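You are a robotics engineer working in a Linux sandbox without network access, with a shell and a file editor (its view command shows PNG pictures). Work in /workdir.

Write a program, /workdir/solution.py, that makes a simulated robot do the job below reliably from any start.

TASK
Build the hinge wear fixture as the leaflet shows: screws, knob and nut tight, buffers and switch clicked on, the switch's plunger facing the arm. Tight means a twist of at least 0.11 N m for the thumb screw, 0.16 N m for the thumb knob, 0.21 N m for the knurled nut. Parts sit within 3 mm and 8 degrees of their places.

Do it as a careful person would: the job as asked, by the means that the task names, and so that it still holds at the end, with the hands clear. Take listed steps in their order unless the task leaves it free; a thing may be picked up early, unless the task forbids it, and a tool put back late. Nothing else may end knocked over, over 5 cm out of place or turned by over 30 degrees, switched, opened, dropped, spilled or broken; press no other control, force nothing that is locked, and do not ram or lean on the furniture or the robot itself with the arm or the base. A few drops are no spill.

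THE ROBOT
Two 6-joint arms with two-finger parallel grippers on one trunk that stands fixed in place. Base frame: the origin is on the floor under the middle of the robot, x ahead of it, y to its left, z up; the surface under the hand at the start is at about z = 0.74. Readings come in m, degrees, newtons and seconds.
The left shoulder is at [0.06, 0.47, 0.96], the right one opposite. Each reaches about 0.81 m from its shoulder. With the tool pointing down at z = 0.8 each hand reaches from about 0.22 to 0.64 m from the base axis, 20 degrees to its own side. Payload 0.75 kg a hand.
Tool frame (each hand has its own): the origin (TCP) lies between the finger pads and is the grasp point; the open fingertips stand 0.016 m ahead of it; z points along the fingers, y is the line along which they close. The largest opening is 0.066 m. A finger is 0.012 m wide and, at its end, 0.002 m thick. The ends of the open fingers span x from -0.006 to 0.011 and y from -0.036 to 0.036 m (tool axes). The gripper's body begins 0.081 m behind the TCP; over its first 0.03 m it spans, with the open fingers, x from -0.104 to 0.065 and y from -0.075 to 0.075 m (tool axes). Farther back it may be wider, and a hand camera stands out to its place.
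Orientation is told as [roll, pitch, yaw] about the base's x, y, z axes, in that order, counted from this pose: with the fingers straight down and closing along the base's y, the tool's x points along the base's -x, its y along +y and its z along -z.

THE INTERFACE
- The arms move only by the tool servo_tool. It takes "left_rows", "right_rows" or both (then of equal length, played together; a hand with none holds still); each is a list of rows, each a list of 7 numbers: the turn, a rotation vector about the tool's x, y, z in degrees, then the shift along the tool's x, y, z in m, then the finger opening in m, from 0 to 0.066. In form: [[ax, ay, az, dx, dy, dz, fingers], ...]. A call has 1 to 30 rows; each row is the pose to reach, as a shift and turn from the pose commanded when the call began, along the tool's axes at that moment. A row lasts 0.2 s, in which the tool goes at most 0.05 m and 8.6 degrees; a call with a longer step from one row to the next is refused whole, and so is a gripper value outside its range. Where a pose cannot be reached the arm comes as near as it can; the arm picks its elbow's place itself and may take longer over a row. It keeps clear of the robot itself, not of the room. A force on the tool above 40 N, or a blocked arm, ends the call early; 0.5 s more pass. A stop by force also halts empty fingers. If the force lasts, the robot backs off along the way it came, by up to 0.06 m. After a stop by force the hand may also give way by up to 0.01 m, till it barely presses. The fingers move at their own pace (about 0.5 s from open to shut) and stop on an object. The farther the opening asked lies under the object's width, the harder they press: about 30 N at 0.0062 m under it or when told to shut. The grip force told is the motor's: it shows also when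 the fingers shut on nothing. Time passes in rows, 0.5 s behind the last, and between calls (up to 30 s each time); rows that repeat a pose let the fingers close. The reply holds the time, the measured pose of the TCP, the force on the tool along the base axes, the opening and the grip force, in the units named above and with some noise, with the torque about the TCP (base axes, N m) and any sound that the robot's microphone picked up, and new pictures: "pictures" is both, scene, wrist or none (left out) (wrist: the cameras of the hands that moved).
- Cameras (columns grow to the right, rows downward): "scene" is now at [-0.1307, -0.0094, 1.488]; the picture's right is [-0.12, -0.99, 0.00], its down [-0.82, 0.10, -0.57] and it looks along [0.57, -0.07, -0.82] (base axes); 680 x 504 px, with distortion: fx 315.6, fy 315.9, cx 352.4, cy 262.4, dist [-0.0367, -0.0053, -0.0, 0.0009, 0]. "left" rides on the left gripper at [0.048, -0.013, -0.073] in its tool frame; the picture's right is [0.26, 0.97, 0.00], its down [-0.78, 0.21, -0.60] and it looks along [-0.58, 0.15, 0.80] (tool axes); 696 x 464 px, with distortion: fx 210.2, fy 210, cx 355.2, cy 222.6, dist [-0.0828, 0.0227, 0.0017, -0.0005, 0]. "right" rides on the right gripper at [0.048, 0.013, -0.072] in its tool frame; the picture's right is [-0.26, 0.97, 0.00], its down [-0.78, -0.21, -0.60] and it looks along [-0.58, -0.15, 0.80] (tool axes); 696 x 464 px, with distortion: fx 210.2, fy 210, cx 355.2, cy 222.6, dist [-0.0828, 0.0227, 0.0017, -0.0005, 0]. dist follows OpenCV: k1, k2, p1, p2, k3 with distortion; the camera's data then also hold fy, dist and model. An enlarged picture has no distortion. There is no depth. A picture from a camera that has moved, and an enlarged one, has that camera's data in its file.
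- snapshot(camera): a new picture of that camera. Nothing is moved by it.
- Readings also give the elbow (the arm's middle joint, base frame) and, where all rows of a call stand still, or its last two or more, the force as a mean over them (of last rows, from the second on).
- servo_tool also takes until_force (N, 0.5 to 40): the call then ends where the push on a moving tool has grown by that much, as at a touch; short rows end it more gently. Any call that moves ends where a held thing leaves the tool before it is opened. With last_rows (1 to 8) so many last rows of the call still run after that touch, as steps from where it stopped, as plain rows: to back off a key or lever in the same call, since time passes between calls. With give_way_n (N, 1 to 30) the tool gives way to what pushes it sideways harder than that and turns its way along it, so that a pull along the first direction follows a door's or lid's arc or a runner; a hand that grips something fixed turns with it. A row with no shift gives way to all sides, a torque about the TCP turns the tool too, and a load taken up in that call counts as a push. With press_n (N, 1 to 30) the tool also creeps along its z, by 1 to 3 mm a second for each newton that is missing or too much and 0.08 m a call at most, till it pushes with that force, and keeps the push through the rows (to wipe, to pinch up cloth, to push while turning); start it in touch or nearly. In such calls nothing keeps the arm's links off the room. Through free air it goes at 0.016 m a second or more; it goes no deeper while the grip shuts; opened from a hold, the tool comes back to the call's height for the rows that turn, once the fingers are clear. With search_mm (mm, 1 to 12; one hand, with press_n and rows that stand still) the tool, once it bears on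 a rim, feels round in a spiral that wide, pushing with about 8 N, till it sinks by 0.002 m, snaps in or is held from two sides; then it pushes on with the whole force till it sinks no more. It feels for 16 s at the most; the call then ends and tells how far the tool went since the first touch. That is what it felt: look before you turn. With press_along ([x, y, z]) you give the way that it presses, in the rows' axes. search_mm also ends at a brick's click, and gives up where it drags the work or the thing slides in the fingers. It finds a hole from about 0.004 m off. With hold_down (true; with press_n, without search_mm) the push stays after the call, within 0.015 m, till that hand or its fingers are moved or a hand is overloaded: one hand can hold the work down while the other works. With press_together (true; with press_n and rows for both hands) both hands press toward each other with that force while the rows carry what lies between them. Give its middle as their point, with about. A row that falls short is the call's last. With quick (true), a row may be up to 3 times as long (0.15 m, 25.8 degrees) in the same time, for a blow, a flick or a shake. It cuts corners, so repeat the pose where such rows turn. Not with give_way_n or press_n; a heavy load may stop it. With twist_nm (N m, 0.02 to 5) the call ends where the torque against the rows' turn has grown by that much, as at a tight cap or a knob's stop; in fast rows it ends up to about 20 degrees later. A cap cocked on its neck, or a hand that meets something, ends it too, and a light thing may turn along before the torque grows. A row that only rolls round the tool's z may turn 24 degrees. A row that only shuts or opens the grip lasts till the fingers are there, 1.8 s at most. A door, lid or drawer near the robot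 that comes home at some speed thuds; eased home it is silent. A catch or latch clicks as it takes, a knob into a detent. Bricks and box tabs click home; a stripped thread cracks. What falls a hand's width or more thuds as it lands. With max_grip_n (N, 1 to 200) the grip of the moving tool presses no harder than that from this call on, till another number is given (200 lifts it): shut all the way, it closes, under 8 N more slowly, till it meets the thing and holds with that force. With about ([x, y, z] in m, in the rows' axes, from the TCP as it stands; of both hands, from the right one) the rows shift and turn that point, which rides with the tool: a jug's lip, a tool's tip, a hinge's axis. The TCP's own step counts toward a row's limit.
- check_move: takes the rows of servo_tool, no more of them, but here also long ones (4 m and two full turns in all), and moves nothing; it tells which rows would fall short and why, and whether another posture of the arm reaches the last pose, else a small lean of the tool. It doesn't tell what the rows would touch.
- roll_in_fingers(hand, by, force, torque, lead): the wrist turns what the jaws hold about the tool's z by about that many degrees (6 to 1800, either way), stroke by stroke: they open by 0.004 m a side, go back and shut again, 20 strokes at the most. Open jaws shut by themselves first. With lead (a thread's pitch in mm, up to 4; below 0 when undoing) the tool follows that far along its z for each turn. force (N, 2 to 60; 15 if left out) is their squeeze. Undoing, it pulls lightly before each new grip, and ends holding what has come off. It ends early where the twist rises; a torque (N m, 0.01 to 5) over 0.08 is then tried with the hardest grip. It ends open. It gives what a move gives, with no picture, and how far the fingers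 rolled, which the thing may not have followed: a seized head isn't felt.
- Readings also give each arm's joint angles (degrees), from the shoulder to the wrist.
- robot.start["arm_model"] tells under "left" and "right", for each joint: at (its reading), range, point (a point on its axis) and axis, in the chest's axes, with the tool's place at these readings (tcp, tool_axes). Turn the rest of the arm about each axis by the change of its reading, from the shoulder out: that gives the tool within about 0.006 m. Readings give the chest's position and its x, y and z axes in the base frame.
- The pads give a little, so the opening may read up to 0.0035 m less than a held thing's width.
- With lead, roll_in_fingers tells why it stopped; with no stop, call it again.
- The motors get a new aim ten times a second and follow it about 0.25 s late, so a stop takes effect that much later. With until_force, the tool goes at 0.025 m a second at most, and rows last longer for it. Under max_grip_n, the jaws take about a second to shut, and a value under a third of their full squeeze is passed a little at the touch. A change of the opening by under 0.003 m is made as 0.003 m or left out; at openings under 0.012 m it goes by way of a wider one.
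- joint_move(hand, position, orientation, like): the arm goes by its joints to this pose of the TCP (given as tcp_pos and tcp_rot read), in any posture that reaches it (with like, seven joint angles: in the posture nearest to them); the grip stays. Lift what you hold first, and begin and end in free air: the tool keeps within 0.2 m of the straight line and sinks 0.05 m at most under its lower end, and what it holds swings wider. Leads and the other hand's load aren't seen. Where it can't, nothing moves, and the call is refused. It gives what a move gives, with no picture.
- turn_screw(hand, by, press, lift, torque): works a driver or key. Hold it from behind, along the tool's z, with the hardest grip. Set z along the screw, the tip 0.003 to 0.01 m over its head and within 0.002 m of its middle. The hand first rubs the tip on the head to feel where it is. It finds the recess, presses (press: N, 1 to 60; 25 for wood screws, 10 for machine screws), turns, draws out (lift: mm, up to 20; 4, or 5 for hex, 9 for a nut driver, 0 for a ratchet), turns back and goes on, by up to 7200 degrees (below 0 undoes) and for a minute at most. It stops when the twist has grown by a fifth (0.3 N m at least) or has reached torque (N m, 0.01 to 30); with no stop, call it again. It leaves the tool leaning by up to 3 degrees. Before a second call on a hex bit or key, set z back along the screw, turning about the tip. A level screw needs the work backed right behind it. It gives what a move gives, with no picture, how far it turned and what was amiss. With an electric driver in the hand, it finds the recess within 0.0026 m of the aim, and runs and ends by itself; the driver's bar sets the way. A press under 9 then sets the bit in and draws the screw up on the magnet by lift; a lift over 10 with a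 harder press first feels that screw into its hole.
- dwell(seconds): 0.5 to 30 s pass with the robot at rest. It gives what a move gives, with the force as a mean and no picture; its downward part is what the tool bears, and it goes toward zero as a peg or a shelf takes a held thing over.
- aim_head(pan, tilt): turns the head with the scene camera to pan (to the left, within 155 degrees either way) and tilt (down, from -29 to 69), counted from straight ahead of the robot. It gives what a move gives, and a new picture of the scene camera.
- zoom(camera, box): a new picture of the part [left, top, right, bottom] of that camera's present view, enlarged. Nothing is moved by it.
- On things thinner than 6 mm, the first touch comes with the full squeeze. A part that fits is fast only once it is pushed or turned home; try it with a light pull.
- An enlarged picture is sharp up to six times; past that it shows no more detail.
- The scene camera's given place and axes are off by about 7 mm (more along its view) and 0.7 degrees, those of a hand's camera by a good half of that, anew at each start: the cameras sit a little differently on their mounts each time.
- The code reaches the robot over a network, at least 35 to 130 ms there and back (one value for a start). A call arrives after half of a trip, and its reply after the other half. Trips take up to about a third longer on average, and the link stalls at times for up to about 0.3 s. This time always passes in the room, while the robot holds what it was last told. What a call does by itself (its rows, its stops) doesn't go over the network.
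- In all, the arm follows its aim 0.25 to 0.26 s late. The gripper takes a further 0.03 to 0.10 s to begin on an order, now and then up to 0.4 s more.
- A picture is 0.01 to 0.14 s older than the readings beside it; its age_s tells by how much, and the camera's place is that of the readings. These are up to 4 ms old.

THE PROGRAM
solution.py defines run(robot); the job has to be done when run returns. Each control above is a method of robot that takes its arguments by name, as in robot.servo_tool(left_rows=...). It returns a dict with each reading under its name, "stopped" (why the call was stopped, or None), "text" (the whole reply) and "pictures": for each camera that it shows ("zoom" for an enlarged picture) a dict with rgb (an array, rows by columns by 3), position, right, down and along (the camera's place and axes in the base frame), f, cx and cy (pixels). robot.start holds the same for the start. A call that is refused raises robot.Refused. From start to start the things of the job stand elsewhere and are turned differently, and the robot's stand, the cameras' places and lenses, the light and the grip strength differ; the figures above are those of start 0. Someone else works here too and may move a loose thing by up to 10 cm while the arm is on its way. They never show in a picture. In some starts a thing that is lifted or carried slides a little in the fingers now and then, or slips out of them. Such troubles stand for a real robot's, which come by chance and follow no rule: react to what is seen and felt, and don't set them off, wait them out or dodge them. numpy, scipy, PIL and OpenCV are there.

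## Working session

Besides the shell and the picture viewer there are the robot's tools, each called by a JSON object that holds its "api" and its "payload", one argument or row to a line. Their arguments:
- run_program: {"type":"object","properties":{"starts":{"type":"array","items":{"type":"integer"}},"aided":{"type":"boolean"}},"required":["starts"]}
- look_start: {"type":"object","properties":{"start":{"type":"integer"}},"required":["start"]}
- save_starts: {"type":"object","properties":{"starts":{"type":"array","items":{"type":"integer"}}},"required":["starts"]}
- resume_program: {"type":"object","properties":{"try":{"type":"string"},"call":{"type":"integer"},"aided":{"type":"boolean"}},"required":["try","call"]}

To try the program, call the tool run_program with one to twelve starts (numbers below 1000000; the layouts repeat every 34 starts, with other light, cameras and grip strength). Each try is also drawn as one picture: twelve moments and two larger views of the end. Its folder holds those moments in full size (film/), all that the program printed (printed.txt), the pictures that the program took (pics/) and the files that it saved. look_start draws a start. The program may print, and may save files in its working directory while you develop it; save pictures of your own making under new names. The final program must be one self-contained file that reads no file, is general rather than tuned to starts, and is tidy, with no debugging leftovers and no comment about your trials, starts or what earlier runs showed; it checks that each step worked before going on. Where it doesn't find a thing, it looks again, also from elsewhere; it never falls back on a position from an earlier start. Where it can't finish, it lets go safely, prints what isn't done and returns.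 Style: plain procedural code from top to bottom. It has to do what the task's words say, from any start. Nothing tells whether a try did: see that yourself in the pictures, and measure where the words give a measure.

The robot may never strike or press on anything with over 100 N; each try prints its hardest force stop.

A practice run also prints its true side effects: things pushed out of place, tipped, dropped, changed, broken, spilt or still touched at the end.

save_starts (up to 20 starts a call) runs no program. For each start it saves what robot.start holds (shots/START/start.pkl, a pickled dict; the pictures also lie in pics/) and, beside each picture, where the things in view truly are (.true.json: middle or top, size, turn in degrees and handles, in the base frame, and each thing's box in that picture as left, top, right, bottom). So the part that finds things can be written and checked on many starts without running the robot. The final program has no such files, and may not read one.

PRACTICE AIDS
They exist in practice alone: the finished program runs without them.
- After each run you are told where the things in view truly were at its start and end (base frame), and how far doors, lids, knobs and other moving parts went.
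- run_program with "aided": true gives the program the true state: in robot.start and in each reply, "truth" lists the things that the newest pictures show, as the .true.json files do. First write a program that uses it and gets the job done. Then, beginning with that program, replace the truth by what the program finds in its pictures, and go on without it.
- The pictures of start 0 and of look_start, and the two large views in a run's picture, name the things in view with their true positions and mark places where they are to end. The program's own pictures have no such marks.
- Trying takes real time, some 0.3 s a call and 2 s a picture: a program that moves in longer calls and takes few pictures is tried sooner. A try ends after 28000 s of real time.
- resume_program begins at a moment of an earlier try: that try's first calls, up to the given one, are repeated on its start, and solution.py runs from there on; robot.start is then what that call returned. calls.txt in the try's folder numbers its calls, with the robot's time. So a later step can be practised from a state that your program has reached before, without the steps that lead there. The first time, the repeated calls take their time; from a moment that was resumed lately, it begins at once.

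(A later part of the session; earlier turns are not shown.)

```bash
cd /workdir/src; cat p7_survey.py p8_handle.py
```

```text
# --------------------------------------------------------------------------------------- survey

# Colours against that of the table, as logarithms: brightness, red over green, blue over both.
COLOURS = {"table": (0, 0, 0), "shade": (-0.45, 0.01, -0.02), "grey": (0, -0.06, 0.17), "black": (-1, -0.07, 0.18),
           "navy": (-0.4, -0.28, 0.56), "blue": (-0.4, -0.48, 0.9), "green": (-0.6, -0.6, 0.03),
           "brass": (-0.1, 0.05, -0.34), "yellow": (-0.3, 0.11, -0.92), "gold": (-0.25, 0.17, -0.59),
           "wood": (-0.45, 0.22, -0.31), "copper": (-0.6, 0.44, -0.53), "orange": (-0.55, 0.52, -0.85),
           "red": (-0.8, 0.95, -0.47), "purple": (-0.45, 0.42, 0.6), "white": (0.28, -0.02, 0.06)}
COLOUR_NUMBERS = {name: number for number, name in enumerate(COLOURS)}
TAKEN = -1
LEAFLET_HEIGHT = 280


def top_view(lens, camera):
    """Enlarged pictures of the table, joined to one as from straight above with a pixel for each mm."""
    eye, size = lens.T[:3, 3], np.array(lens.rgb.shape[1::-1])
    above = Record(T=shift(*eye) @ turn("z", -90) @ turn("x", 180), f=eye[2], centre=map_pixels(eye))
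    pixels = project(lens, box(150, 880, -760, 760, 0, 0))
    low, high = np.maximum(pixels.min(0), 0), np.minimum(pixels.max(0), size)
    tile = (high - low) / [4, 2] + 8
    total, weights = 0, 1e-6
    for corner in np.transpose(grid(np.linspace(low[0], high[0] - tile[0], 4), (low[1], high[1] - tile[1]))):
        view = zoomed(camera, np.r_[corner, corner + tile], lens.T)
        rays = np.array([[1, 0, -view.centre[0]], [0, 1, -view.centre[1]], [0, 0, view.f]])
        H = [[above.f, 0, above.centre[0]], [0, above.f, above.centre[1]], [0, 0, 1]] \
            @ (inverse(above.T) @ view.T)[:3, :3] @ rays
        rows, columns = (np.minimum(np.arange(n), np.arange(n)[::-1]) for n in view.rgb.shape[:2])
        weight = cv2.warpPerspective(np.minimum.outer(rows, columns).astype(np.float32), H, MAP_SIZE)[..., None]
        total = total + weight * cv2.warpPerspective(view.rgb, H, MAP_SIZE, flags=cv2.INTER_CUBIC)
        weights = weights + weight
    return make_view((total / weights).astype(np.uint8), above.T, above.f, above.centre)


def colour_numbers(view):
    """The nearest known colour for each pixel of a top view; off the table, the pixels count as taken."""
    colours = np.log(view.soft + 8) @ np.array([[1 / 3, 1, -0.5], [1 / 3, -1, -0.5], [1 / 3, 0, 1]], np.float32)
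    small, lit = colours[::4, ::4], view.layers[::4, ::4, 0] > 60
    table = np.median(small[40:130, 40:340][lit[40:130, 40:340]], axis=0)
    for tolerance in (2.5, 1.5, 1):
        bare = length((small - table) / [0.14, 0.025, 0.04], axis=2)[..., None] < tolerance
        sums = sum(cv2.GaussianBlur(np.dstack([small * bare, bare]), (0, 0), s) * k for s, k in ((8, 1), (40, 0.05)))
        table = sums[..., :3] / (sums[..., 3:] + 1e-9)
    colours = (colours - cv2.resize(table, MAP_SIZE)) * np.float32([0.25, 1.4, 1])
    known = np.float32(list(COLOURS.values())) * np.float32([0.25, 1.4, 1])
    numbers = (2 * colours @ known.T - (known ** 2).sum(1)).argmax(2).astype(np.int8)
    numbers[numbers == COLOUR_NUMBERS["white"]] = COLOUR_NUMBERS["grey"]
    bare = max(patches(length(colours, axis=2) < 0.06, 15), key=cv2.contourArea)
    numbers[paint(np.zeros(numbers.shape, np.uint8), bare, 1) == 0] = TAKEN
    return numbers


def patches(mask, width):
    """The outlines of the mask's areas that are wider than the width, holes counted in."""
    def outlines(image):
        return cv2.findContours(image, cv2.RETR_EXTERNAL, cv2.CHAIN_APPROX_SIMPLE)[0]

    whole = cv2.drawContours(np.zeros(mask.shape, np.uint8), outlines(mask.astype(np.uint8)), -1, 1, cv2.FILLED)
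    kernel = cv2.getStructuringElement(cv2.MORPH_ELLIPSE, (width, width))
    return [points[:, 0] for points in outlines(cv2.morphologyEx(whole, cv2.MORPH_OPEN, kernel))]


def sketch(view, thing, T):
    """The thing's silhouette, with 1 for its main colour and 2 for the other, and where that begins in the view."""
    pieces = sorted(thing.solids, key=lambda piece: moved(T, piece.middle)[2])
    pixels = [project(view, moved(T, piece.points)) for piece in pieces]
    low = np.floor(np.vstack(pixels).min(0)).astype(int) - 5
    image = np.zeros((np.ceil(np.vstack(pixels).max(0)).astype(int) + 6 - low)[::-1], np.uint8)
    for piece, points in zip(pieces, pixels):
        paint(image, points - low, 1 if piece is thing.solids[0] else len(thing.colours))
    return image, low


def window(low, shape):
    return np.ix_(*(np.clip(np.arange(a, a + n), 0, most - 1) for a, n, most in zip(low[::-1], shape, MAP_SIZE[::-1])))


def likeness(view, thing, T, reach):
    """How well the colours of a top view match the thing near the pose, and the pose that matches best."""
    image, low = sketch(view, thing, T)
    numbers = view.numbers[window(low - reach, np.add(image.shape, 2 * reach))]
    main, other = (np.float32(numbers == COLOUR_NUMBERS[thing.colours[k]]) for k in (0, -1))
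    bare, kernel = np.float32(numbers == COLOUR_NUMBERS["table"]), np.ones((3, 3))
    core = cv2.erode(np.uint8(image == 1), kernel)
    rim = (cv2.dilate(image, kernel, iterations=4) > 0) & (cv2.dilate(image, kernel) == 0)
    scores = sum(cv2.matchTemplate(seen, np.float32(where), cv2.TM_CCORR)
                 for seen, where in ((main - bare / 2, core), (other - bare / 4, image == 2), (-main, rim)))
    row, column = np.unravel_index(scores.argmax(), scores.shape)
    scale = 1 - moved(T, thing.middle)[2] / view.f
    return scores.max() / (core.sum() + np.sum(image == 2)), shift((reach - row) * scale, (reach - column) * scale) @ T


def take_out(view, thing):
    """Marks the pixels that the thing accounts for."""
    image, low = sketch(view, thing, thing.T)
    area = window(low, image.shape)
    numbers = view.numbers[area]
    for k, colour in enumerate(thing.colours):
        near = cv2.dilate(np.uint8(image == k + 1), np.ones((5, 5))) > 0
        numbers[near & ((numbers == COLOUR_NUMBERS[colour]) | (k > 0) | (thing.width > 0))] = TAKEN
    view.numbers[area] = numbers


def rested(view, thing, T):
    """The pose, moved along the line of sight till the thing rests on what is under it."""
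    eye, points = view.T[:3, 3], np.vstack([corners(thing.solids), thing.middle * [1, 1, 0]])
    for _ in range(2):
        at, ray = moved(T, points), eye - moved(T, thing.middle)
        T = shift(*ray / ray[2] * (view.ground[map_cells(at)] - at[:, 2]).max()) @ T
    return T


def attitudes(thing):
    """The ways in which the thing may lie, and how unlikely each is."""
    if not thing.round:
        rolls = (0, 90, 180, 270) if thing.name == "switch" else (0,)
        yaws, rolls = grid(range(0, 360, 10 if thing.name == "switch" else 4), rolls)
        return turn("z", yaws) @ turn("x", rolls), 0.1 * (rolls > 0)
    yaws, tilts = grid(range(0, 360, 15), range(0, 91 if thing.even else 181, 15))
    yaws, tilts = (angles[((yaws == 0) | (tilts % 180 > 0)) & (thing.stands | (tilts > 40))] for angles in (yaws, tilts))
    return turn("z", yaws) @ turn("y", tilts), 0.11 * (tilts % 90 > 0) + 0.05 * (tilts != 90 * (not thing.stands))


def find(view, thing):
    """Looks for the thing all over a top view; gives its likely poses, the best one first."""
    main = np.float32(view.numbers == COLOUR_NUMBERS[thing.colours[0]])
    size = np.sqrt(np.prod(np.sort(np.ptp(thing.solids[0].points, axis=0))[1:]))
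    density = cv2.blur(cv2.blur(main, (int(size * 0.7),) * 2), (int(size * 0.5),) * 2)
    turns, doubts = attitudes(thing)
    found = []
    for _ in range(4):
        row, column = np.unravel_index(density.argmax(), density.shape)
        if density[row, column] < 0.15 or any(entry[0] > 1.6 for entry in found):
            break
        cv2.circle(density, (int(column), int(row)), int(size), 0, cv2.FILLED)
        starts = shift(880 - row, 760 - column) @ turns @ shift(*-thing.solids[0].middle)
        matches = [likeness(view, thing, rested(view, thing, T), int(0.35 * size + 6) + 60 * (thing.name == "door arm"))
                   for T in starts]
        scores = np.array([score for score, _ in matches]) - doubts
        if scores.max() < 0.2:
            continue
        scores += thing.round * (lean(turns) % 180 < 1)
        for _ in range(12 if thing.round else 3):
            k = scores.argmax()
            T, tip = rested(view, thing, matches[k][1]), 5 if doubts[k] > 0.1 else 0.1
            errors = freedom(moved(T, thing.middle), (tip, tip, 4), (4, 4, 4))
            edges = fit(view, thing.shape, T, errors, 10, (3, 2, 1.5, 1, 0.7, 0.5))
            on_saddle = "washer" in thing.name and T[2, 3] > 15 and doubts[k] == 0
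            found.append((likeness(view, thing, edges.T, 1)[0] + edges.support - doubts[k] + on_saddle / 2,
                          rested(view, thing, tidied(thing, edges.T))))
            found[-1] += (likeness(view, thing, edges.T, 1)[0], edges.support) #D
            scores[differences(thing, turns, turns[k]) < 20] = -1
    found.sort(key=lambda entry: -entry[0])
    state.scores = np.array([(f[0], f[2], f[3], lean(f[1])) for f in found]) #D
    found = [f[:2] for f in found] #D
    return [T for score, T in found if score > max(0.9, found[0][0] - 0.25)]


def differences(thing, poses, T):
    """By how many degrees the thing lies otherwise in the poses than in T."""
    return np.max([angle_between(poses[..., :3, k], T[:3, k]) for k in ((2,) if thing.round else (0, 2))], axis=0)


def note_surroundings(view):
    """Notes the table's edges, and the leaflet and whatever else stands at the back as tall obstacles."""
    state.surroundings = np.zeros(MAP_SIZE[::-1], np.float32)
    for points in patches(np.pad(view.numbers > COLOUR_NUMBERS["shade"], ((1, 0), (0, 0)), constant_values=True), 61):
        if points[:, 1].min() < 5:
            paint(state.surroundings, points, LEAFLET_HEIGHT)
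    state.surroundings = cv2.dilate(state.surroundings, np.ones((11, 11)))


def read_table(view, whole):
    """Finds the things that have no known place in a top view; in one of the whole table, the fixture too."""
    state.report = [] #D
    view.numbers, view.ground = colour_numbers(view), np.zeros(MAP_SIZE[::-1], np.float32)
    if whole:
        state.spare = cv2.distanceTransform(np.uint8(view.numbers != TAKEN), cv2.DIST_L2, 3)
    for thing in sorted(state.things.values(), key=lambda thing: thing.base is None and thing is not state.fixture):
        if thing is state.fixture and whole:
            poses = find(view, thing)
            if not poses:
                raise Trouble("the fixture is not to be seen")
            thing.T = poses[0] if thing.T is None else thing.T
            move_fixture(poses[0])
        elif thing.T is None:
            thing.guesses = find(view, thing)
            if not thing.guesses:
                continue
            thing.T = thing.guesses[0]
        state.report.append((thing.name, state.scores)) #D
        take_out(view, thing)
        view.blockers.append((thing.shape, thing.T, 1.0))
        if not thing.width:
            view.ground = np.maximum(view.ground, cv2.erode(height_map([thing]), np.ones((5, 5))))
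        if thing is state.fixture:
            if whole:
                note_surroundings(view)
            view.numbers[state.surroundings > 0] = TAKEN


def scene_view():
    park(*HANDS)
    picture = state.robot.aim_head(pan=0, tilt=55)["pictures"]["scene"]
    T = state.scene_error @ told_pose(picture)
    return top_view(make_view(picture["rgb"], T, picture["f"], (picture["cx"], picture["cy"])), "scene")


def survey():
    """Finds the fixture and all loose things anew."""
    view = scene_view()
    for thing in placed(state.fixture):
        thing.T = thing.T if thing.base else None
    read_table(view, True)
    show_table(view) #D


def look_for(thing):
    """Looks for a thing that the head's camera has missed, from above with the hands' cameras."""
    for hand, x, y in zip(*grid(HANDS, (420, 560), (80, 330))):
        if thing.T is None:
            lens = state.arms[hand].lens
            eye = np.array([x, y * np.sign(SHOULDER[hand][1]), 340])
            T = tool_poses(heading(eye - SHOULDER[hand]), 30, 180)
            bring_over(hand, shift(*eye - moved(T, state.arms[hand].mount[:3, 3])) @ T)
            lens.T = camera_pose(hand)
            view = top_view(lens, hand)
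            read_table(view, False)
            show_table(view) #D
    if thing.T is None:
        raise Trouble(f"the {thing.name} is nowhere to be seen")


# ------------------------------------------------------------------------------------- handling

def centre(thing):
    return moved(thing.T, thing.middle)


def tidied(thing, T):
    """The pose with an even thing's top up, a nearly upright one upright, and a round one's y axis level."""
    if thing.even and lean(T) > 90:
        T = T @ shift(z=thing.height) @ turn("y", 180)
    if min(lean(T), 180 - lean(T)) < 6:
        middle = moved(T, thing.middle)
        T = shift(*middle) @ aligning(T[:3, 2], np.array([0, 0, np.sign(T[2, 2])])) @ shift(*-middle) @ T
    elif thing.round:
        T = T @ turn("z", heading(T[2, :2]))
    return T


def move_fixture(T):
    change = T @ inverse(state.fixture.T)
    for thing in placed():
        if thing is state.fixture or thing.base:
            thing.T = change @ thing.T


def in_the_way(*left_out):
    """What may hide a thing from a camera, apart from the things left out."""
    return [(thing.shape, thing.T, 1.0) for thing in placed(*left_out)] \
        + [(arm.held.shape, true_tool(hand) @ arm.grip, 1.5) for hand, arm in state.arms.items() if arm.held]


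def pixels_per_mm(view, point):
    return view.f / length(point - view.T[:3, 3])


def spot(hand, thing, slack):
    """Finds a thing within slack of its place in the hand's camera, and tells how it has moved."""
    view = hand_view(hand, moved(thing.T, thing.cloud), 2 * slack + 4)
    view.blockers += in_the_way(thing)
    old, before = thing.T, centre(thing)

    def attempt(T, tip):
        middle = moved(T, thing.middle)
        return fit(view, thing.shape, T, freedom(middle, (tip, tip, 6), (slack, slack, 2)),
                   int(1.4 * slack * pixels_per_mm(view, middle)), (8, 6, 4, 3, 2, 1.5, 1))

    found = attempt(old, 0.5 if abs(wrapped(4 * lean(old))) < 12 else 5)
    others = thing.guesses[1:6] if found.support < 0.9 else []
    if found.support < 0.7 and thing.round and not thing.base:
        turns = attitudes(thing)[0]
        others += [shift(*before) @ R @ shift(*-thing.middle) for R in turns[::len(turns) // 40 | 1]]
    for T in others:
        other = attempt(T, 8)
        found = other if other.support > found.support + 0.05 else found
    show("spot " + thing.name, view, found) #D
    if found.support < (0.45 if thing.base else 0.6):
        raise Trouble(f"the {thing.name} is not where it was")
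    new = tidied(thing, found.T)
    swing = aligning(old[:3, 2], new[:3, 2]) if thing.round else pose((new @ inverse(old))[:3, :3], (0, 0, 0))
    change = shift(*moved(new, thing.middle)) @ swing @ shift(*-before)
    thing.T, thing.guesses = change @ old, []
    say("spot", centre(thing) - before, to_twist(swing)[:3], "at", centre(thing), lean(thing.T).round()) #D
    return change


def slide(hand, T, speed=0.3):
    """Moves along a straight line to the tool pose."""
    start = true_tool(hand)
    twist = to_twist(inverse(start) @ T)
    shares = np.linspace(0, 1, int(length(twist[3:]) / 12 + length(twist[:3]) / 8) + 2)[1:]
    goals = joints_for(hand, np.array([start @ from_twist(twist * share) for share in shares]))
    if np.isnan(goals).any():
        raise Trouble("a place is out of reach")
    travel(hand, goals, speed)


def miss(hand, T):
    return moved(true_tool(hand), PAD) - moved(T, PAD)


def settle(hand, T, tolerance):
    """Creeps up to the tool pose till it is met."""
    for _ in range(5):
        slide(hand, T, 0.15)
        say("settle", miss(hand, T)) #D
        if length(miss(hand, T) / [1, 1, 2]) < tolerance:
            break


def lift(hand):
    """Rises straight up till the fingers and what they hold are clear."""
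    arm, tool = state.arms[hand], true_tool(hand)
    map_room(arm.held)
    points = np.vstack([pair(FINGER_END, arm.gap)] + ([moved(arm.grip, arm.held.cloud)] if arm.held else []))
    heights = np.arange(25, 101, 5)
    rise = heights[np.argmax((room(shift(z=heights) @ tool, points) > 14) | (heights == 100))] + 12
    while rise > 0 and not joints_for(hand, shift(z=rise) @ tool)[2] > 18:
        rise -= 5
    slide(hand, shift(z=rise) @ tool)


def check_hold(hand):
    """Measures how the held thing sits in the fingers."""
    arm = state.arms[hand]
    thing, tool = arm.held, true_tool(hand)
    if abs(arm.gap - thing.width + 1.5) > 3.5:
        raise Trouble(f"the {thing.name} is not in the fingers")
    T = tool @ arm.grip
    view = hand_view(hand, moved(T, thing.cloud), 12)
    pad = moved(tool, PAD)

    def attempt(pivot, slack):
        errors = np.vstack([freedom(pad, (0.5, slack, 1), (slack, 0.4, slack), tool),
                            freedom(T[:3, 3], (0, 0, 5 * (len(thing.spins) > 2)), 0, T)])
        start = tool @ shift(*PAD) @ turn("y", pivot) @ shift(*-PAD) @ arm.grip
        return fit(view, thing.shape, start, errors, int(2 * slack * pixels_per_mm(view, pad)), (6, 4, 3, 2, 1.5, 1))

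    found = attempt(0, 1.5)
    if found.support < 0.85:
        slipped = best_fit([attempt(pivot, 5) for pivot in (0, -10, 10, -22, 22)])
        say("  slipped?", round(found.support, 2), round(slipped.support, 2)) #D
        found = slipped if slipped.support > found.support + 0.08 else found
    show("hold " + thing.name, view, found) #D
    if found.support < 0.5:
        raise Trouble(f"the {thing.name} sits badly in the fingers")
    say("hold", "gap", round(arm.gap, 1), "turn", to_twist(inverse(tool) @ found.T @ inverse(arm.grip))[:3], "shift", moved(inverse(tool) @ found.T, thing.grips[0]) - moved(arm.grip, thing.grips[0])) #D
    arm.grip = inverse(tool) @ found.T


def pick(hand, thing, tool):
    """Takes the thing up with the tool pose, unless it turns out to lie otherwise than was thought."""
    arm = state.arms[hand]
    above = max(45, moved(thing.T, thing.cloud)[:, 2].max() - tool[2, 3] + 30)
    arm.opening = FULL_OPENING
    bring_over(hand, shift(z=above) @ tool)
    change = spot(hand, thing, 12)
    if length(to_twist(change)[:3]) > 10:
        return False
    map_room(thing)
    opening = opening_for(thing, 10 + np.clip(gripper_room(tool[None], opening_for(thing, 10))[0] - 3, 0, 8))
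    tool = change @ tool
    slide(hand, shift(z=26) @ tool)
    tool = spot(hand, thing, 3) @ tool
    arm.opening = opening
    slide(hand, shift(z=18) @ tool, 0.1)
    settle(hand, tool, 1.0)
    if miss(hand, tool)[2] > 3.5:
        raise Trouble(f"the fingers do not get round the {thing.name}")
    grip = inverse(true_tool(hand)) @ thing.T
    arm.grip = shift(y=-moved(grip, thing.grips[0])[1]) @ grip
    arm.held, arm.taken_at, thing.T = thing, tool, None
    set_opening(hand, 0)
    lift(hand)
    check_hold(hand)
    return True


def holding_pose(hand, place, planned):
    """The tool pose near the planned one that brings the held thing to the place."""
    arm = state.arms[hand]
    tools = place @ turn("z", np.arange(360.0) if arm.held.round else [0]) @ inverse(arm.grip)
    return tools[length(to_twist(inverse(planned) @ tools)[:, :3], axis=1).argmin()]


def let_go(hand):
    arm = state.arms[hand]
    thing, arm.held = arm.held, None
    thing.T = tidied(thing, true_tool(hand) @ arm.grip)
    set_opening(hand, opening_for(thing, 7))
    lift(hand)


def touch_down(hand, tool):
    """Lowers the hand to the tool pose or, if that comes first, till it meets something."""
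    slide(hand, shift(z=12) @ tool)
    for height in (6, 2, -2):
        slide(hand, shift(z=height) @ tool, 0.1)
        if miss(hand, tool)[2] > height + 3:
            break
    say("touch down", miss(hand, tool)) #D


def put_down(hand, place, planned):
    thing = state.arms[hand].held
    bring_over(hand, shift(z=40) @ planned)
    check_hold(hand)
    touch_down(hand, holding_pose(hand, place, planned))
    let_go(hand)
    thing.T = shift(z=place[2, 3] - thing.T[2, 3]) @ thing.T


def fetch(thing, seat, rise, aside=False):
    """Gets the thing into a hand in a way that suits the seat; with aside, onto a free place of the table."""
    for _ in range(7):
        look_for(thing)
        move = route(thing, seat, rise, aside)
        if pick(move.hand, thing, move.pick):
            if not move.final:
                put_down(move.hand, move.place, move.put)
            if move.final or aside:
                return move
    raise Trouble(f"the {thing.name} does not come to lie well")


def sight_base(hand, base, target):
    """Measures where the fixture, and on it the base, lie from the hand as it stands, most closely at the target."""
    fixture = state.fixture
    view = hand_view(hand, target + np.array(box(-80, 80, -80, 80, 20 - target[2], 10)), 0)
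    view.blockers += in_the_way(fixture)
    found = fit(view, fixture.shape, fixture.T, freedom(target, (0.3, 0.3, 1), (3, 3, 2)), 20, (5, 3, 2, 1.5, 1))
    show("seat fixture", view, found) #D
    if found.support < 0.5:
        raise Trouble("the fixture is not where it was")
    say("fixture", moved(found.T @ inverse(fixture.T), target) - target, to_twist(found.T @ inverse(fixture.T))[:3]) #D
    target = moved(found.T @ inverse(fixture.T), target)
    move_fixture(found.T)
    view = hand_view(hand, target + np.array(box(-22, 22, -22, 22, -15, 5)), 0)
    view.blockers += in_the_way(base)
    found = fit(view, base.shape, base.T, freedom(target, 0, (1.5, 1.5, 0.2)), 0, (8, 6, 4, 3, 2, 1.5, 1))
    show("seat " + base.name, view, found) #D
    say("base", moved(found.T @ inverse(base.T), target) - target) #D
    if found.support > 0.5 and base is fixture:
        move_fixture(found.T)
    elif found.support > 0.5:
        base.T = found.T


def viewing_pose(hand, entry, target):
    """A tool pose over the entry from which the held thing does not hide the target."""
    arm = state.arms[hand]
    bearing, distance = grid(np.radians(range(0, 360, 30)), range(0, 61, 10))
    tools = shift(distance * np.cos(bearing), distance * np.sin(bearing), 14) @ entry
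    costs = distance / 10 + np.minimum(posture_costs(hand, tools, 10) + crowding(gripper_room(tools, arm.gap)), 99)
    fingers = finger_shape(arm.gap) + finger_roots(arm.gap)
    for k, tool in enumerate(tools):
        eye, points = arm.mount[:3, 3], moved(inverse(tool), target + circle(7, 0)[::4])
        to_thing = inverse(arm.grip)
        costs[k] += 10 * np.mean(hidden(fingers, eye, points, 1)
                                 | hidden(arm.held.shape, moved(to_thing, eye), moved(to_thing, points), 1))
    return tools[costs.argmin()]
```

```bash
cd /workdir/src; cat p9_job.py debug.py x8.py build.py
```

```text
# ---------------------------------------------------------------- bringing the fixture within reach

def footprint(T):
    return map_pixels(moved(T, box(-155, 155, -75, 75, 0, 0)))


def lane(goal, margin):
    """The part of the map that the fixture sweeps on its way to the goal."""
    area = paint(np.ones(MAP_SIZE[::-1], np.uint8), np.vstack([footprint(state.fixture.T), footprint(goal)]), 0)
    return cv2.distanceTransform(area, cv2.DIST_L2, 3) <= margin


def reach_cost(T):
    """How awkward it is, with the fixture at T, to work on it with the fingers straight down."""
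    points = moved(T, [(-123, 20, 70), (-123, -20, 70), (-75, 0, 135), (85, 0, 135)])
    return np.min([posture_costs(hand, shift(*points.T) @ tool_poses(heading(points - SHOULDER[hand]), 0, 0), 25)
                   for hand in HANDS], axis=0).sum()


def working_place():
    """The place for the fixture that is best to reach and disturbs least."""
    start, options = state.fixture.T, []
    square = turn("z", 90 * np.sign(heading(start[:3, 0])))
    for goal in shift(*grid(range(400, 521, 10), range(-100, 101, 10))) @ square:
        cost = reach_cost(goal) + abs(goal[0, 3] - start[0, 3]) / 60 + abs(goal[1, 3] - start[1, 3]) / 25
        if np.isfinite(cost) and state.spare[map_cells(moved(goal, box(-155, 155, -75, 75, 0, 0)))].min() > 5:
            options.append((cost, goal))
    for _, goal in sorted(options, key=lambda option: option[0]):
        rack = state.things["rack"]
        if rack.T is None or not lane(goal, 10)[map_cells(moved(rack.T, rack.cloud))].any():
            return goal
    raise Trouble("there is no place for the fixture within reach")


def leaning_tools(points, openings, rise):
    """Tool poses of all leans that put the pads' middle on the points, and what they cost each hand."""
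    k, bearing, tilt, spin = grid(range(len(points)), range(-90, 91, 15), range(0, 61, 10), (0, 180))
    tools = shift(*np.array(points)[k].T) @ tool_poses(bearing, tilt, spin) @ shift(*-PAD)
    return tools, tool_costs(tools, openings, rise)


def pull_fixture(goal):
    """Draws the fixture to the goal, with one hand hooked behind the block and the other one on a post."""
    fixture = state.fixture
    near = -np.sign(fixture.T[0, 1])
    hook, grip = HANDS if near < 0 else HANDS[::-1]
    spots = {hook: [(-122, -near * y, 28) for y in range(38, 70, 4)], grip: [(128.1, near * 50, 46)]}
    tools, ways = {}, {}
    for hand in (grip, hook):
        arm = state.arms[hand]
        map_room()
        ways[hand] = (moved(goal, spots[hand][0]) - moved(fixture.T, spots[hand][0])) * [1, 1, 0]
        choices, costs = leaning_tools(moved(fixture.T, spots[hand]), 1 if hand == hook else 32, 50)
        costs = costs + posture_costs(hand, shift(*ways[hand]) @ choices, 50) + choices[:, 0, 3] / 10
        costs[1 - HANDS.index(hand)] = np.inf
        on_fixture = inverse(fixture.T) @ cheapest(choices, costs)[1]
        arm.opening = 0 if hand == hook else 34
        go_to(hand, joints_for(hand, shift(z=50) @ fixture.T @ on_fixture))
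        sight_base(hand, fixture, moved(fixture.T, spots[hand][0]))
        tools[hand] = fixture.T @ on_fixture
        slide(hand, tools[hand])
        say("pull", hand, 180 - lean(tools[hand]), to_twist(on_fixture)[3:], miss(hand, tools[hand]), ways[hand]) #D
    set_opening(grip, 0)
    slack = next(d for d in range(60) if d == 59 or gripper_room((shift(-d) @ tools[hook])[None], 1)[0] < 1)
    tools[hook] = shift(-slack) @ tools[hook]
    slide(hook, tools[hook], 0.1)
    shares = np.linspace(0, 1, int(max(length(way) for way in ways.values()) / 10) + 4)
    commands = {}
    for hand, way in ways.items():
        goals = joints_for(hand, shift(*np.outer(way, shares)) @ tools[hand])
        force = 10 * way / length(way) - [0, 0, 4 * (hand == hook)]
        commands[hand] = [command + bend(hand, q, force) for command, q in zip(aimed(goals[0], goals), goals)]
    send(commands)
    say("pulled", slack, [(miss(h, shift(*ways[h]) @ tools[h]), state.reply[h + "_force"]) for h in ways]) #D
    send({hand: [arm.q - droop(arm.q)] * 2 for hand, arm in state.arms.items()})
    move_fixture(goal)
    set_opening(grip, 34)
    slide(hook, shift(10, 0, 5) @ true_tool(hook))
    for hand in HANDS:
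        lift(hand)


def bring_within_reach():
    """Clears the way and draws the fixture nearer, till the fingers can work on it from straight above."""
    for _ in range(4):
        goal = working_place()
        say("goal", to_twist(goal), reach_cost(goal), "now", to_twist(state.fixture.T), reach_cost(state.fixture.T)) #D
        if reach_cost(state.fixture.T) < reach_cost(goal) + 2:
            return
        state.spare[lane(goal, 15)] = 0
        swept = lane(goal, 12)
        for thing in sorted(placed(), key=lambda thing: -thing.height):
            if thing.width and not thing.base and swept[map_cells(moved(thing.T, thing.cloud))].any():
                fetch(thing, goal @ on_fixture(thing), 60, aside=True)
        checkpoint("cleared") #D
        pull_fixture(goal)
        survey()
        checkpoint("pulled") #D
    raise Trouble("the fixture does not come within reach")


# ------------------------------------------------------------------------------------- assembly

def step(base, seat, depth, thread=0, twist=0, clicks=False):
    """Where a part sits on its base, how far it slides on, and what holds it there.

    Of the depth, the thread's length is screwed on, up to the twist in N m.
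    """
    return Record(base=base, seat=shift(*seat), depth=depth, thread=thread, twist=twist, clicks=clicks)


STEPS = {"bracket": step("fixture", (-75, 0, 39.8), 3),
         "first screw": step("bracket", (-48, 20, -7), 12, 6, 0.11),
         "second screw": step("bracket", (-48, -20, -7), 12, 6, 0.11),
         "thrust washer": step("bracket", (0, 0, 5), 80),
         "bearing": step("bracket", (0, 0, 9), 76),
         "door arm": step("bracket", (0, 0, 23), 62),
         "bush": step("bracket", (0, 0, 22.7), 62.3),
         "sleeve": step("bracket", (0, 0, 41), 44),
         "top washer": step("bracket", (0, 0, 61), 24),
         "knob": step("bracket", (0, 0, 65), 20, 10, 0.16),
         "black disc": step("door arm", (160, 0, 10), 55),
         "silver disc": step("door arm", (160, 0, 22), 43),
         "gold disc": step("door arm", (160, 0, 34), 31),
         "nut": step("door arm", (160, 0, 46), 19, 10, 0.21),
         "switch": step("fixture", (20, 52, 48.6), 6.3, clicks=True),
         "first buffer": step("fixture", (128.1, 50, 55.2), 11.8, clicks=True),
         "second buffer": step("fixture", (128.1, -50, 55.2), 11.8, clicks=True)}


def on_fixture(thing):
    """The part's pose in the fixture's frame when all is built."""
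    if thing is state.fixture:
        return np.eye(4)
    return on_fixture(state.things[STEPS[thing.name].base]) @ STEPS[thing.name].seat


def seat_of(thing):
    return state.things[STEPS[thing.name].base].T @ STEPS[thing.name].seat


def slide_on(hand, tool, depth, stop):
    """Lowers the held part from its entry to stop above its seat; tells how high above the seat it comes to rest."""
    heights = [depth - 3, depth - 8] + list(np.arange(depth - 26, stop + 6, -20))
    for height in [height for height in heights if height > stop + 2] + [stop + 2, stop - 3]:
        slide(hand, shift(z=height) @ tool, 0.12)
        say("  down", round(height, 1), miss(hand, tool), state.reply[hand + "_force"]) #D
        if miss(hand, tool)[2] > height + 4:
            break
    return miss(hand, tool)[2]


def put_on(thing):
    """Fetches the part and slides it onto its seat, as far as it goes without turning or force."""
    task = STEPS[thing.name]
    base = state.things[task.base]
    move = fetch(thing, shift(z=max(task.thread, 3)) @ seat_of(thing), task.depth + 20 - task.thread)
    hand = move.hand
    checkpoint("fetched " + thing.name) #D
    for attempt in range(6):
        map_room()
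        target = moved(seat_of(thing), [0, 0, task.depth])
        tool = holding_pose(hand, seat_of(thing), move.put)
        lookout = viewing_pose(hand, shift(z=task.depth) @ tool, target)
        if not attempt:
            bring_over(hand, shift(z=12) @ lookout)
        slide(hand, lookout)
        check_hold(hand)
        sight_base(hand, base, target)
        aside = min(attempt // 2, 1) * 1.2 * np.array([np.cos(attempt * np.pi / 2), np.sin(attempt * np.pi / 2)])
        tool = shift(*aside) @ holding_pose(hand, seat_of(thing), move.put)
        slide(hand, shift(z=task.depth + 11) @ tool)
        settle(hand, shift(z=task.depth + 4) @ tool, 0.5)
        state.clicked = False
        height = slide_on(hand, tool, task.depth, task.thread)
        if height < max(task.depth - 3.5, 2) and (task.thread or task.clicks or height < 7):
            break
        slide(hand, shift(z=task.depth + 14) @ tool)
    else:
        raise Trouble(f"the {thing.name} does not go on")
    slide(hand, true_tool(hand), 0.1)
    checkpoint("on " + thing.name) #D
    let_go(hand)
    thing.base, thing.T = base, shift(z=height * bool(task.thread or task.clicks)) @ seat_of(thing)
    thing.fast = state.clicked
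    check_seat(hand, thing, task.depth - 3 if task.thread or task.clicks else 0)


def check_seat(hand, thing, height):
    """Sees that the part sits on its seat, or at most by the height above it."""
    set_opening(hand, FULL_OPENING)
    view = hand_view(hand, moved(thing.T, thing.cloud), 12)
    view.blockers += in_the_way(thing)
    found = fit(view, thing.shape, thing.T, freedom(centre(thing), (1, 1, 1), (1, 1, 3)),
                int(4 * pixels_per_mm(view, centre(thing))), (6, 4, 3, 2, 1.5, 1))
    show("check " + thing.name, view, found) #D
    off = to_twist(inverse(seat_of(thing)) @ found.T)
    say("check", thing.name, off) #D
    if found.support < 0.4 or length(off[3:5]) > 3 or off[5] > height + 3 or length(off[:2]) > 8:
        say("CHECK FAILED") #D
    if thing.name == "door arm":
        thing.T = seat_of(thing) @ turn("z", off[2])


def tighten(thing):
    """Screws the part down stroke by stroke, and then slowly up to its twist."""
    task = STEPS[thing.name]
    map_room(thing)
    opening, spins = opening_for(thing, 7), np.arange(-150, 151, 5)
    grip = shift(z=thing.grips[0, 2] - 1)
    tools = seat_of(thing) @ grip @ turn("z", np.arange(0, 360, 5)) @ TOOL_DOWN @ shift(-1, 0, -PAD[2])
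    hand = cheapest(tools, tool_costs(tools, opening, task.depth + 15))[0]
    arm, angles = state.arms[hand], joints_for(hand, tools)[:, 5]
    tools = tools[abs(angles - spins[:, None]).argmin(1)]
    blocked = np.flatnonzero(np.r_[True, gripper_room(tools, opening) < 3, True])
    k = np.diff(blocked).argmax()
    first, last = spins[blocked[k]], spins[blocked[k + 1] - 2]
    tool, height = tools[blocked[k]], (inverse(seat_of(thing)) @ thing.T)[2, 3]
    say("tighten", hand, first, last, height) #D
    arm.opening = FULL_OPENING
    bring_over(hand, shift(z=height + 35) @ tool)
    tool = shift(*spot(hand, thing, 2)[:2, 3]) @ tool
    arm.opening = opening + 6
    slide(hand, shift(z=height + 20) @ tool, 0.1)

    def grip_anew():
        rest = arm.command * [1, 1, 1, 1, 1, 0]
        back = [rest + [0, 0, 0, 0, 0, angle]
                for angle in np.linspace(arm.command[5], first, int(abs(arm.command[5] - first) / 23) + 2)]
        send({hand: back + back[-1:] * 2}, [opening] * (len(back) + 1) + [0])
        if abs(arm.gap - thing.width + 1.5) > 3.5:
            raise Trouble(f"the fingers miss the {thing.name}")

    def roll(angle, **options):
        rows = [arm.command + [0, 0, 0, 0, 0, a] for a in np.linspace(0, angle, int(angle / 16) + 2)[1:]]
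        reply = send({hand: rows + rows[-1:]}, **options)
        return np.inf if reply["stopped"] else (arm.command - arm.q - friction(arm.q))[5] / JOINT_GIVE[5]

    turned, twist, level = 0, 0, np.inf
    while twist < 0.8 * task.twist:
        if turned > 360 * (task.depth + 5):
            raise Trouble(f"the {thing.name} turns without getting tight")
        if level - max(height - turned / 360, 0) > 1.5:
            level = max(height - turned / 360 - 1, 0)
            set_opening(hand, opening + 6 * (not turned))
            settle(hand, shift(z=level) @ tool @ turn("z", arm.q[5] - first), 0.7)
        grip_anew()
        twist = roll(last - first, twist_nm=1.2 * task.twist)
        turned += last - first
        say("stroke", turned, round(twist, 3), miss(hand, tool), state.reply[hand + "_wrist_torque"]) #D
    checkpoint("run down") #D
    most = 0
    for count in range(30):
        if not count or arm.command[5] + 8 > last:
            grip_anew()
        most = max(most, roll(8))
        say("snug", round(most, 3), round(arm.command[5] - arm.q[5], 2), state.reply[hand + "_wrist_torque"]) #D
        if most > 1.4 * task.twist:
            break
    set_opening(hand, opening)
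    thing.T = seat_of(thing)
    lift(hand)
    if most < task.twist:
        raise Trouble(f"the {thing.name} does not get tight")
    check_seat(hand, thing, 0)


def press_home(thing):
    """Presses on the part with shut fingers, harder and harder, till it clicks."""
    top = moved(thing.T, [0, 0, thing.height + 6])
    map_room(thing)
    hand, tool = cheapest(*leaning_tools([top], 1, 35))
    arm = state.arms[hand]
    arm.opening = FULL_OPENING
    bring_over(hand, shift(z=30) @ tool)
    tool = shift(*spot(hand, thing, 2)[:2, 3]) @ tool
    set_opening(hand, 0)
    settle(hand, shift(z=5) @ tool, 0.7)
    slide(hand, shift(z=-2) @ tool, 0.05)
    state.clicked = False
    for force in range(4, 33, 4):
        goal = joints_for(hand, shift(z=miss(hand, tool)[2]) @ tool)
        load = bend(hand, goal, [0, 0, -force])
        rows = spaced(hand, [goal - droop(goal) + load + np.clip(load / 0.3, -1, 1) * friction(goal)], 0.1)
        send({hand: rows + rows[-1:]})
        say("press", force, miss(hand, tool), state.reply[hand + "_force"], state.clicked) #D
        if state.clicked:
            break
    thing.T = seat_of(thing)
    lift(hand)
    check_seat(hand, thing, 0)
    if not state.clicked:
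        raise Trouble(f"the {thing.name} does not click")


def mount(thing):
    task = STEPS[thing.name]
    if not thing.base:
        put_on(thing)
        checkpoint("put " + thing.name) #D
    if task.twist:
        tighten(thing)
    elif task.clicks and not thing.fast:
        press_home(thing)


def prepare():
    """Finds the fixture, learns the errors of the arms and of the head's camera from it, and finds the parts."""
    view = scene_view()
    read_table(view, True)
    calibrate()
    fixture = state.fixture
    found = fit(make_view(view.rgb, view.T, view.f, view.centre), fixture.shape, fixture.T,
                freedom(view.T[:3, 3], 0.7, 7), 30, WIDE[5:])
    say("scene", found.support, to_twist(fixture.T @ inverse(found.T))) #D
    if found.support > 0.6:
        state.scene_error = fixture.T @ inverse(found.T) @ state.scene_error
    survey()
import pickle, time, sys
from PIL import Image
np.set_printoptions(precision=2, suppress=True, linewidth=220)
LOG = []
TEXT = []
VIEWS = {}
T0 = time.time()
state.shown = 0
def say(*a):
    TEXT.append(f"[{getattr(state,'calls',0)}|{time.time()-T0:.0f}s] " + " ".join(str(x) for x in a))
def log(kind, *a):
    if kind == "send":
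        r = a[2]
        LOG.append((kind, a[0], a[1], {k: v for k, v in r.items() if k not in ("pictures", "text")}))
        if r["stopped"]: say("STOPPED", r["stopped"])
        for l in r["text"].split("\n"):
            if not l.startswith(("time", "left_", "right_", "left joints", "right joints", "chest", "head pan")): say("TEXT", l[:200])
def drawn(view, *founds):
    im = view.rgb.copy()
    for found in founds:
        if found is not None and found.count:
            for u, w in zip(project(view, found.edges.points), found.weights):
                cv2.circle(im, tuple(int(a) for a in u * 16), 14, (0, 255, 0) if w > 0.5 else (255, 0, 0), -1, cv2.LINE_AA, 4)
    return im
def show(name, view, *founds):
    im = drawn(view, *founds)
    text = f"{getattr(state,'calls',0)} {name} " + " ".join(f"{f.support:.2f}/{f.count}" for f in founds if f is not None)
    cv2.putText(im, text, (4, 20), 0, 0.7, (255, 0, 255), 2)
    state.shown += 1
    VIEWS[state.shown] = cv2.imencode(".jpg", im[..., ::-1], [1, 85])[1]
    say("view", state.shown, text)
    LOG.append(("view", name, state.calls, view.T, view.f, view.centre, [f and f.T for f in founds], {h: (a.q, a.gap) for h, a in state.arms.items()}))
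class Counted:
    def __init__(self, robot):
        self.robot, self.start, self.Refused = robot, robot.start, robot.Refused
        state.calls = getattr(state, "calls", 0)
    def __getattr__(self, name):
        def call(**k):
            r = getattr(self.robot, name)(**k)
            state.calls += 1
            if "truth" in r and r["truth"]: state.truth = r["truth"]
            return r
        return call
def checkpoint(name):
    keep = {k: v for k, v in vars(state).items() if k not in ("robot", "reply", "raw", "room", "report", "truth")}
    keep["surroundings"] = cv2.imencode(".png", np.uint16(state.surroundings))[1]; keep["spare"] = cv2.imencode(".png", np.uint8(np.minimum(state.spare, 99)))[1]
    keep["arms"] = {h: Record(**{**vars(a), "lens": Record(rgb=np.zeros(a.lens.rgb.shape[:2] + (0,)), f=a.lens.f, centre=a.lens.centre, T=a.lens.T)}) for h, a in state.arms.items()}
    pickle.dump(keep, open(f"ck_{state.calls}.pkl", "wb"))
    say("checkpoint", name, state.calls)
    dump()
def restore(robot, path):
    vars(state).update(pickle.load(open(path, "rb")))
    state.robot = robot
    state.surroundings = np.float32(cv2.imdecode(state.surroundings, -1)); state.spare = np.float32(cv2.imdecode(state.spare, -1))
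    if "left_tcp_pos" in robot.start: take_readings(robot.start)
def dump():
    pickle.dump(VIEWS, open("views.pkl", "wb"))
    pickle.dump(LOG, open("log.pkl", "wb")); open("say.txt", "w").write("\n".join(TEXT) + "\n")
def truth_pose(name, k=0):
    t = [t for t in state.truth if t["name"] == name][k]
    return shift(t["centre"][0] * 1000, t["centre"][1] * 1000, t["foot_top_z"][0] * 1000 - 740) @ turn("z", t["yaw"])


NAMES = {"hinge fixture": "fixture", "pin bracket": "bracket", "thrust bearing": "bearing", "flanged bush": "bush", "spacer sleeve": "sleeve",
         "black load disc": "black disc", "silver load disc": "silver disc", "gold load disc": "gold disc", "thumb knob": "knob", "knurled nut": "nut", "count switch": "switch"}
def truth_things(truth):
    out = {}
    for t in truth:
        name = NAMES.get(t["name"], t["name"])
        if name == "thumb screw": name = "second screw" if "first screw" in out else "first screw"
        if name not in state.things: continue
        th = state.things[name]
        T = shift(t["centre"][0] * 1000, t["centre"][1] * 1000, t["centre"][2] * 1000 - 740) @ turn("z", t["yaw"]) @ turn("y", t["tilt"]) @ shift(*-th.middle)
        if t["tilt"] == 0: T[2, 3] = t["foot_top_z"][0] * 1000 - 740
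        out[name] = T
    return out
def scene_look(name, point, half=120):
    p = state.robot.snapshot(camera="scene")["pictures"]["scene"] if not hasattr(state, "scene") else None
    if p: state.scene = make_view(p["rgb"], told_pose(p), p["f"], (p["cx"], p["cy"]))
    c = project(state.scene, np.array(point, float)); r = half * pixels_per_mm(state.scene, point)
    show(name, zoomed("scene", [c[0] - r, c[1] - r * .74, c[0] + r, c[1] + r * .74]))
def tell(r):
    say("  ->", r["stopped"], "|", " / ".join(l for l in r["text"].split("\n") if not any(k in l for k in ("_tcp", "angles", "elbow", "chest", "head pan")) and not l.startswith(state.quiet))[:700])
    return r
state.quiet = "right"
def resume(robot, run, call):
    import glob
    restore(robot, glob.glob(f"/workdir/runs/{run}_*/ck_{call}.pkl")[0]); state.shown = 0
    fresh = make_things()
    for n, t in state.things.items():
        for k, v in vars(fresh[n]).items():
            if k not in ("T", "base", "guesses"): setattr(t, k, v)
    return state.things
def show_table(v):
    im = v.rgb.copy()
    for t in placed():
        M = inverse(v.T) @ t.T
        for u in project(v, moved(t.T, outline(t.shape, inverse(M)[:3, 3], 3 / v.f)[0])): cv2.circle(im, tuple(int(a) for a in u * 16), 10, (255, 0, 0) if t.name != 'sleeve' else (0, 255, 255), -1, cv2.LINE_AA, 4)
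    state.shown += 1
    VIEWS[state.shown] = cv2.imencode(".jpg", im[..., ::-1], [1, 88])[1]
    R = dict(state.report)
    say("view", state.shown, "table; missing", [t.name for t in state.things.values() if t.T is None], "weak", [(t.name, R[t.name][0, 0].round(2)) for t in placed() if not t.base and t.name in R and len(R[t.name]) and R[t.name][0, 0] < 1.3], "odd", [(t.name, round(float(lean(t.T))), round(float(t.T[2, 3]))) for t in placed() if not t.base and (abs(lean(t.T) - 90 * (not t.stands)) > 5)])
def experiment(robot):
    start_up(robot)
    prepare()
    checkpoint("prepared")
    bring_within_reach()
    for name in list(STEPS)[:3]:
        mount(state.things[name]); checkpoint("mounted " + name)
import sys, glob, re, os
os.chdir('/workdir/src')
final = len(sys.argv) > 1 and sys.argv[1] == 'final'
files = sorted(glob.glob('p[0-9]*.py'))
text = ''.join(open(f).read() for f in files)
if final:
    text = ''.join(re.sub(r'#F ', '', l) for l in text.splitlines(True) if not l.rstrip().endswith('#D'))
    open('/workdir/solution.py', 'w').write(text.rstrip() + '\n')
else:
    text += '\n\n' + open('debug.py').read()
    open('/workdir/src/lib.py', 'w').write(text)
    if len(sys.argv) > 1:
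        text += open(sys.argv[1]).read() + '''

def run(robot):
    try:
        experiment(Counted(robot))
    except Exception:
        import traceback; say(traceback.format_exc()); print(traceback.format_exc()[-600:])
    finally:
        say("end"); dump()
'''
        open('/workdir/solution.py', 'w').write(text)
```

```bash
cd /workdir/src; cat ed.py; cat ../vw.py; ls ../shots ../dev
```

```text
def sub(f,*pairs):
    s=open(f).read()
    for a,b in zip(pairs[::2],pairs[1::2]):
        assert a in s,(f,a)
        s=s.replace(a,b)
    open(f,'w').write(s)
def between(f,a,b,new):
    s=open(f).read(); i=s.index(a); j=s.index(b,i) if b else len(s); open(f,'w').write(s[:i]+new+s[j:])
import sys,pickle,cv2,numpy as np,glob
# vw.py rundir cols scale ids(1-5,7)
d=glob.glob('/workdir/runs/'+sys.argv[1]+'*')[-1]; V=pickle.load(open(d+'/views.pkl','rb')); cols=int(sys.argv[2]); sc=float(sys.argv[3]); ids=[]
for a in sys.argv[4].split(','):
    b=[int(x) for x in a.split('-')]; ids+=range(b[0],b[-1]+1)
ims=[]
for i in ids:
    if i not in V: continue
    m=cv2.resize(cv2.imdecode(V[i],1),None,fx=sc,fy=sc,interpolation=cv2.INTER_AREA); cv2.putText(m,str(i),(3,m.shape[0]-5),0,0.6,(0,255,255),2); ims.append(m)
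w=max(m.shape[1] for m in ims);h=max(m.shape[0] for m in ims); W=np.zeros((h*((len(ims)+cols-1)//cols),w*cols,3),np.uint8)
for i,m in enumerate(ims): W[i//cols*h:i//cols*h+m.shape[0],i%cols*w:i%cols*w+m.shape[1]]=m
cv2.imwrite('/tmp/m.png',W)
../dev:
ba.py
cal0.pkl
e1.py
e2.py
g1.py
g2.py
g3.py
g4.py
g5.py
g6.py
g7.py
kin.py
s1.py
s2.py
util.py
vis0.py
x0.py
xk.py

../shots:
0
1
10
11
12
13
14
15
16
17
18
19
2
3
4
5
6
7
8
9
```

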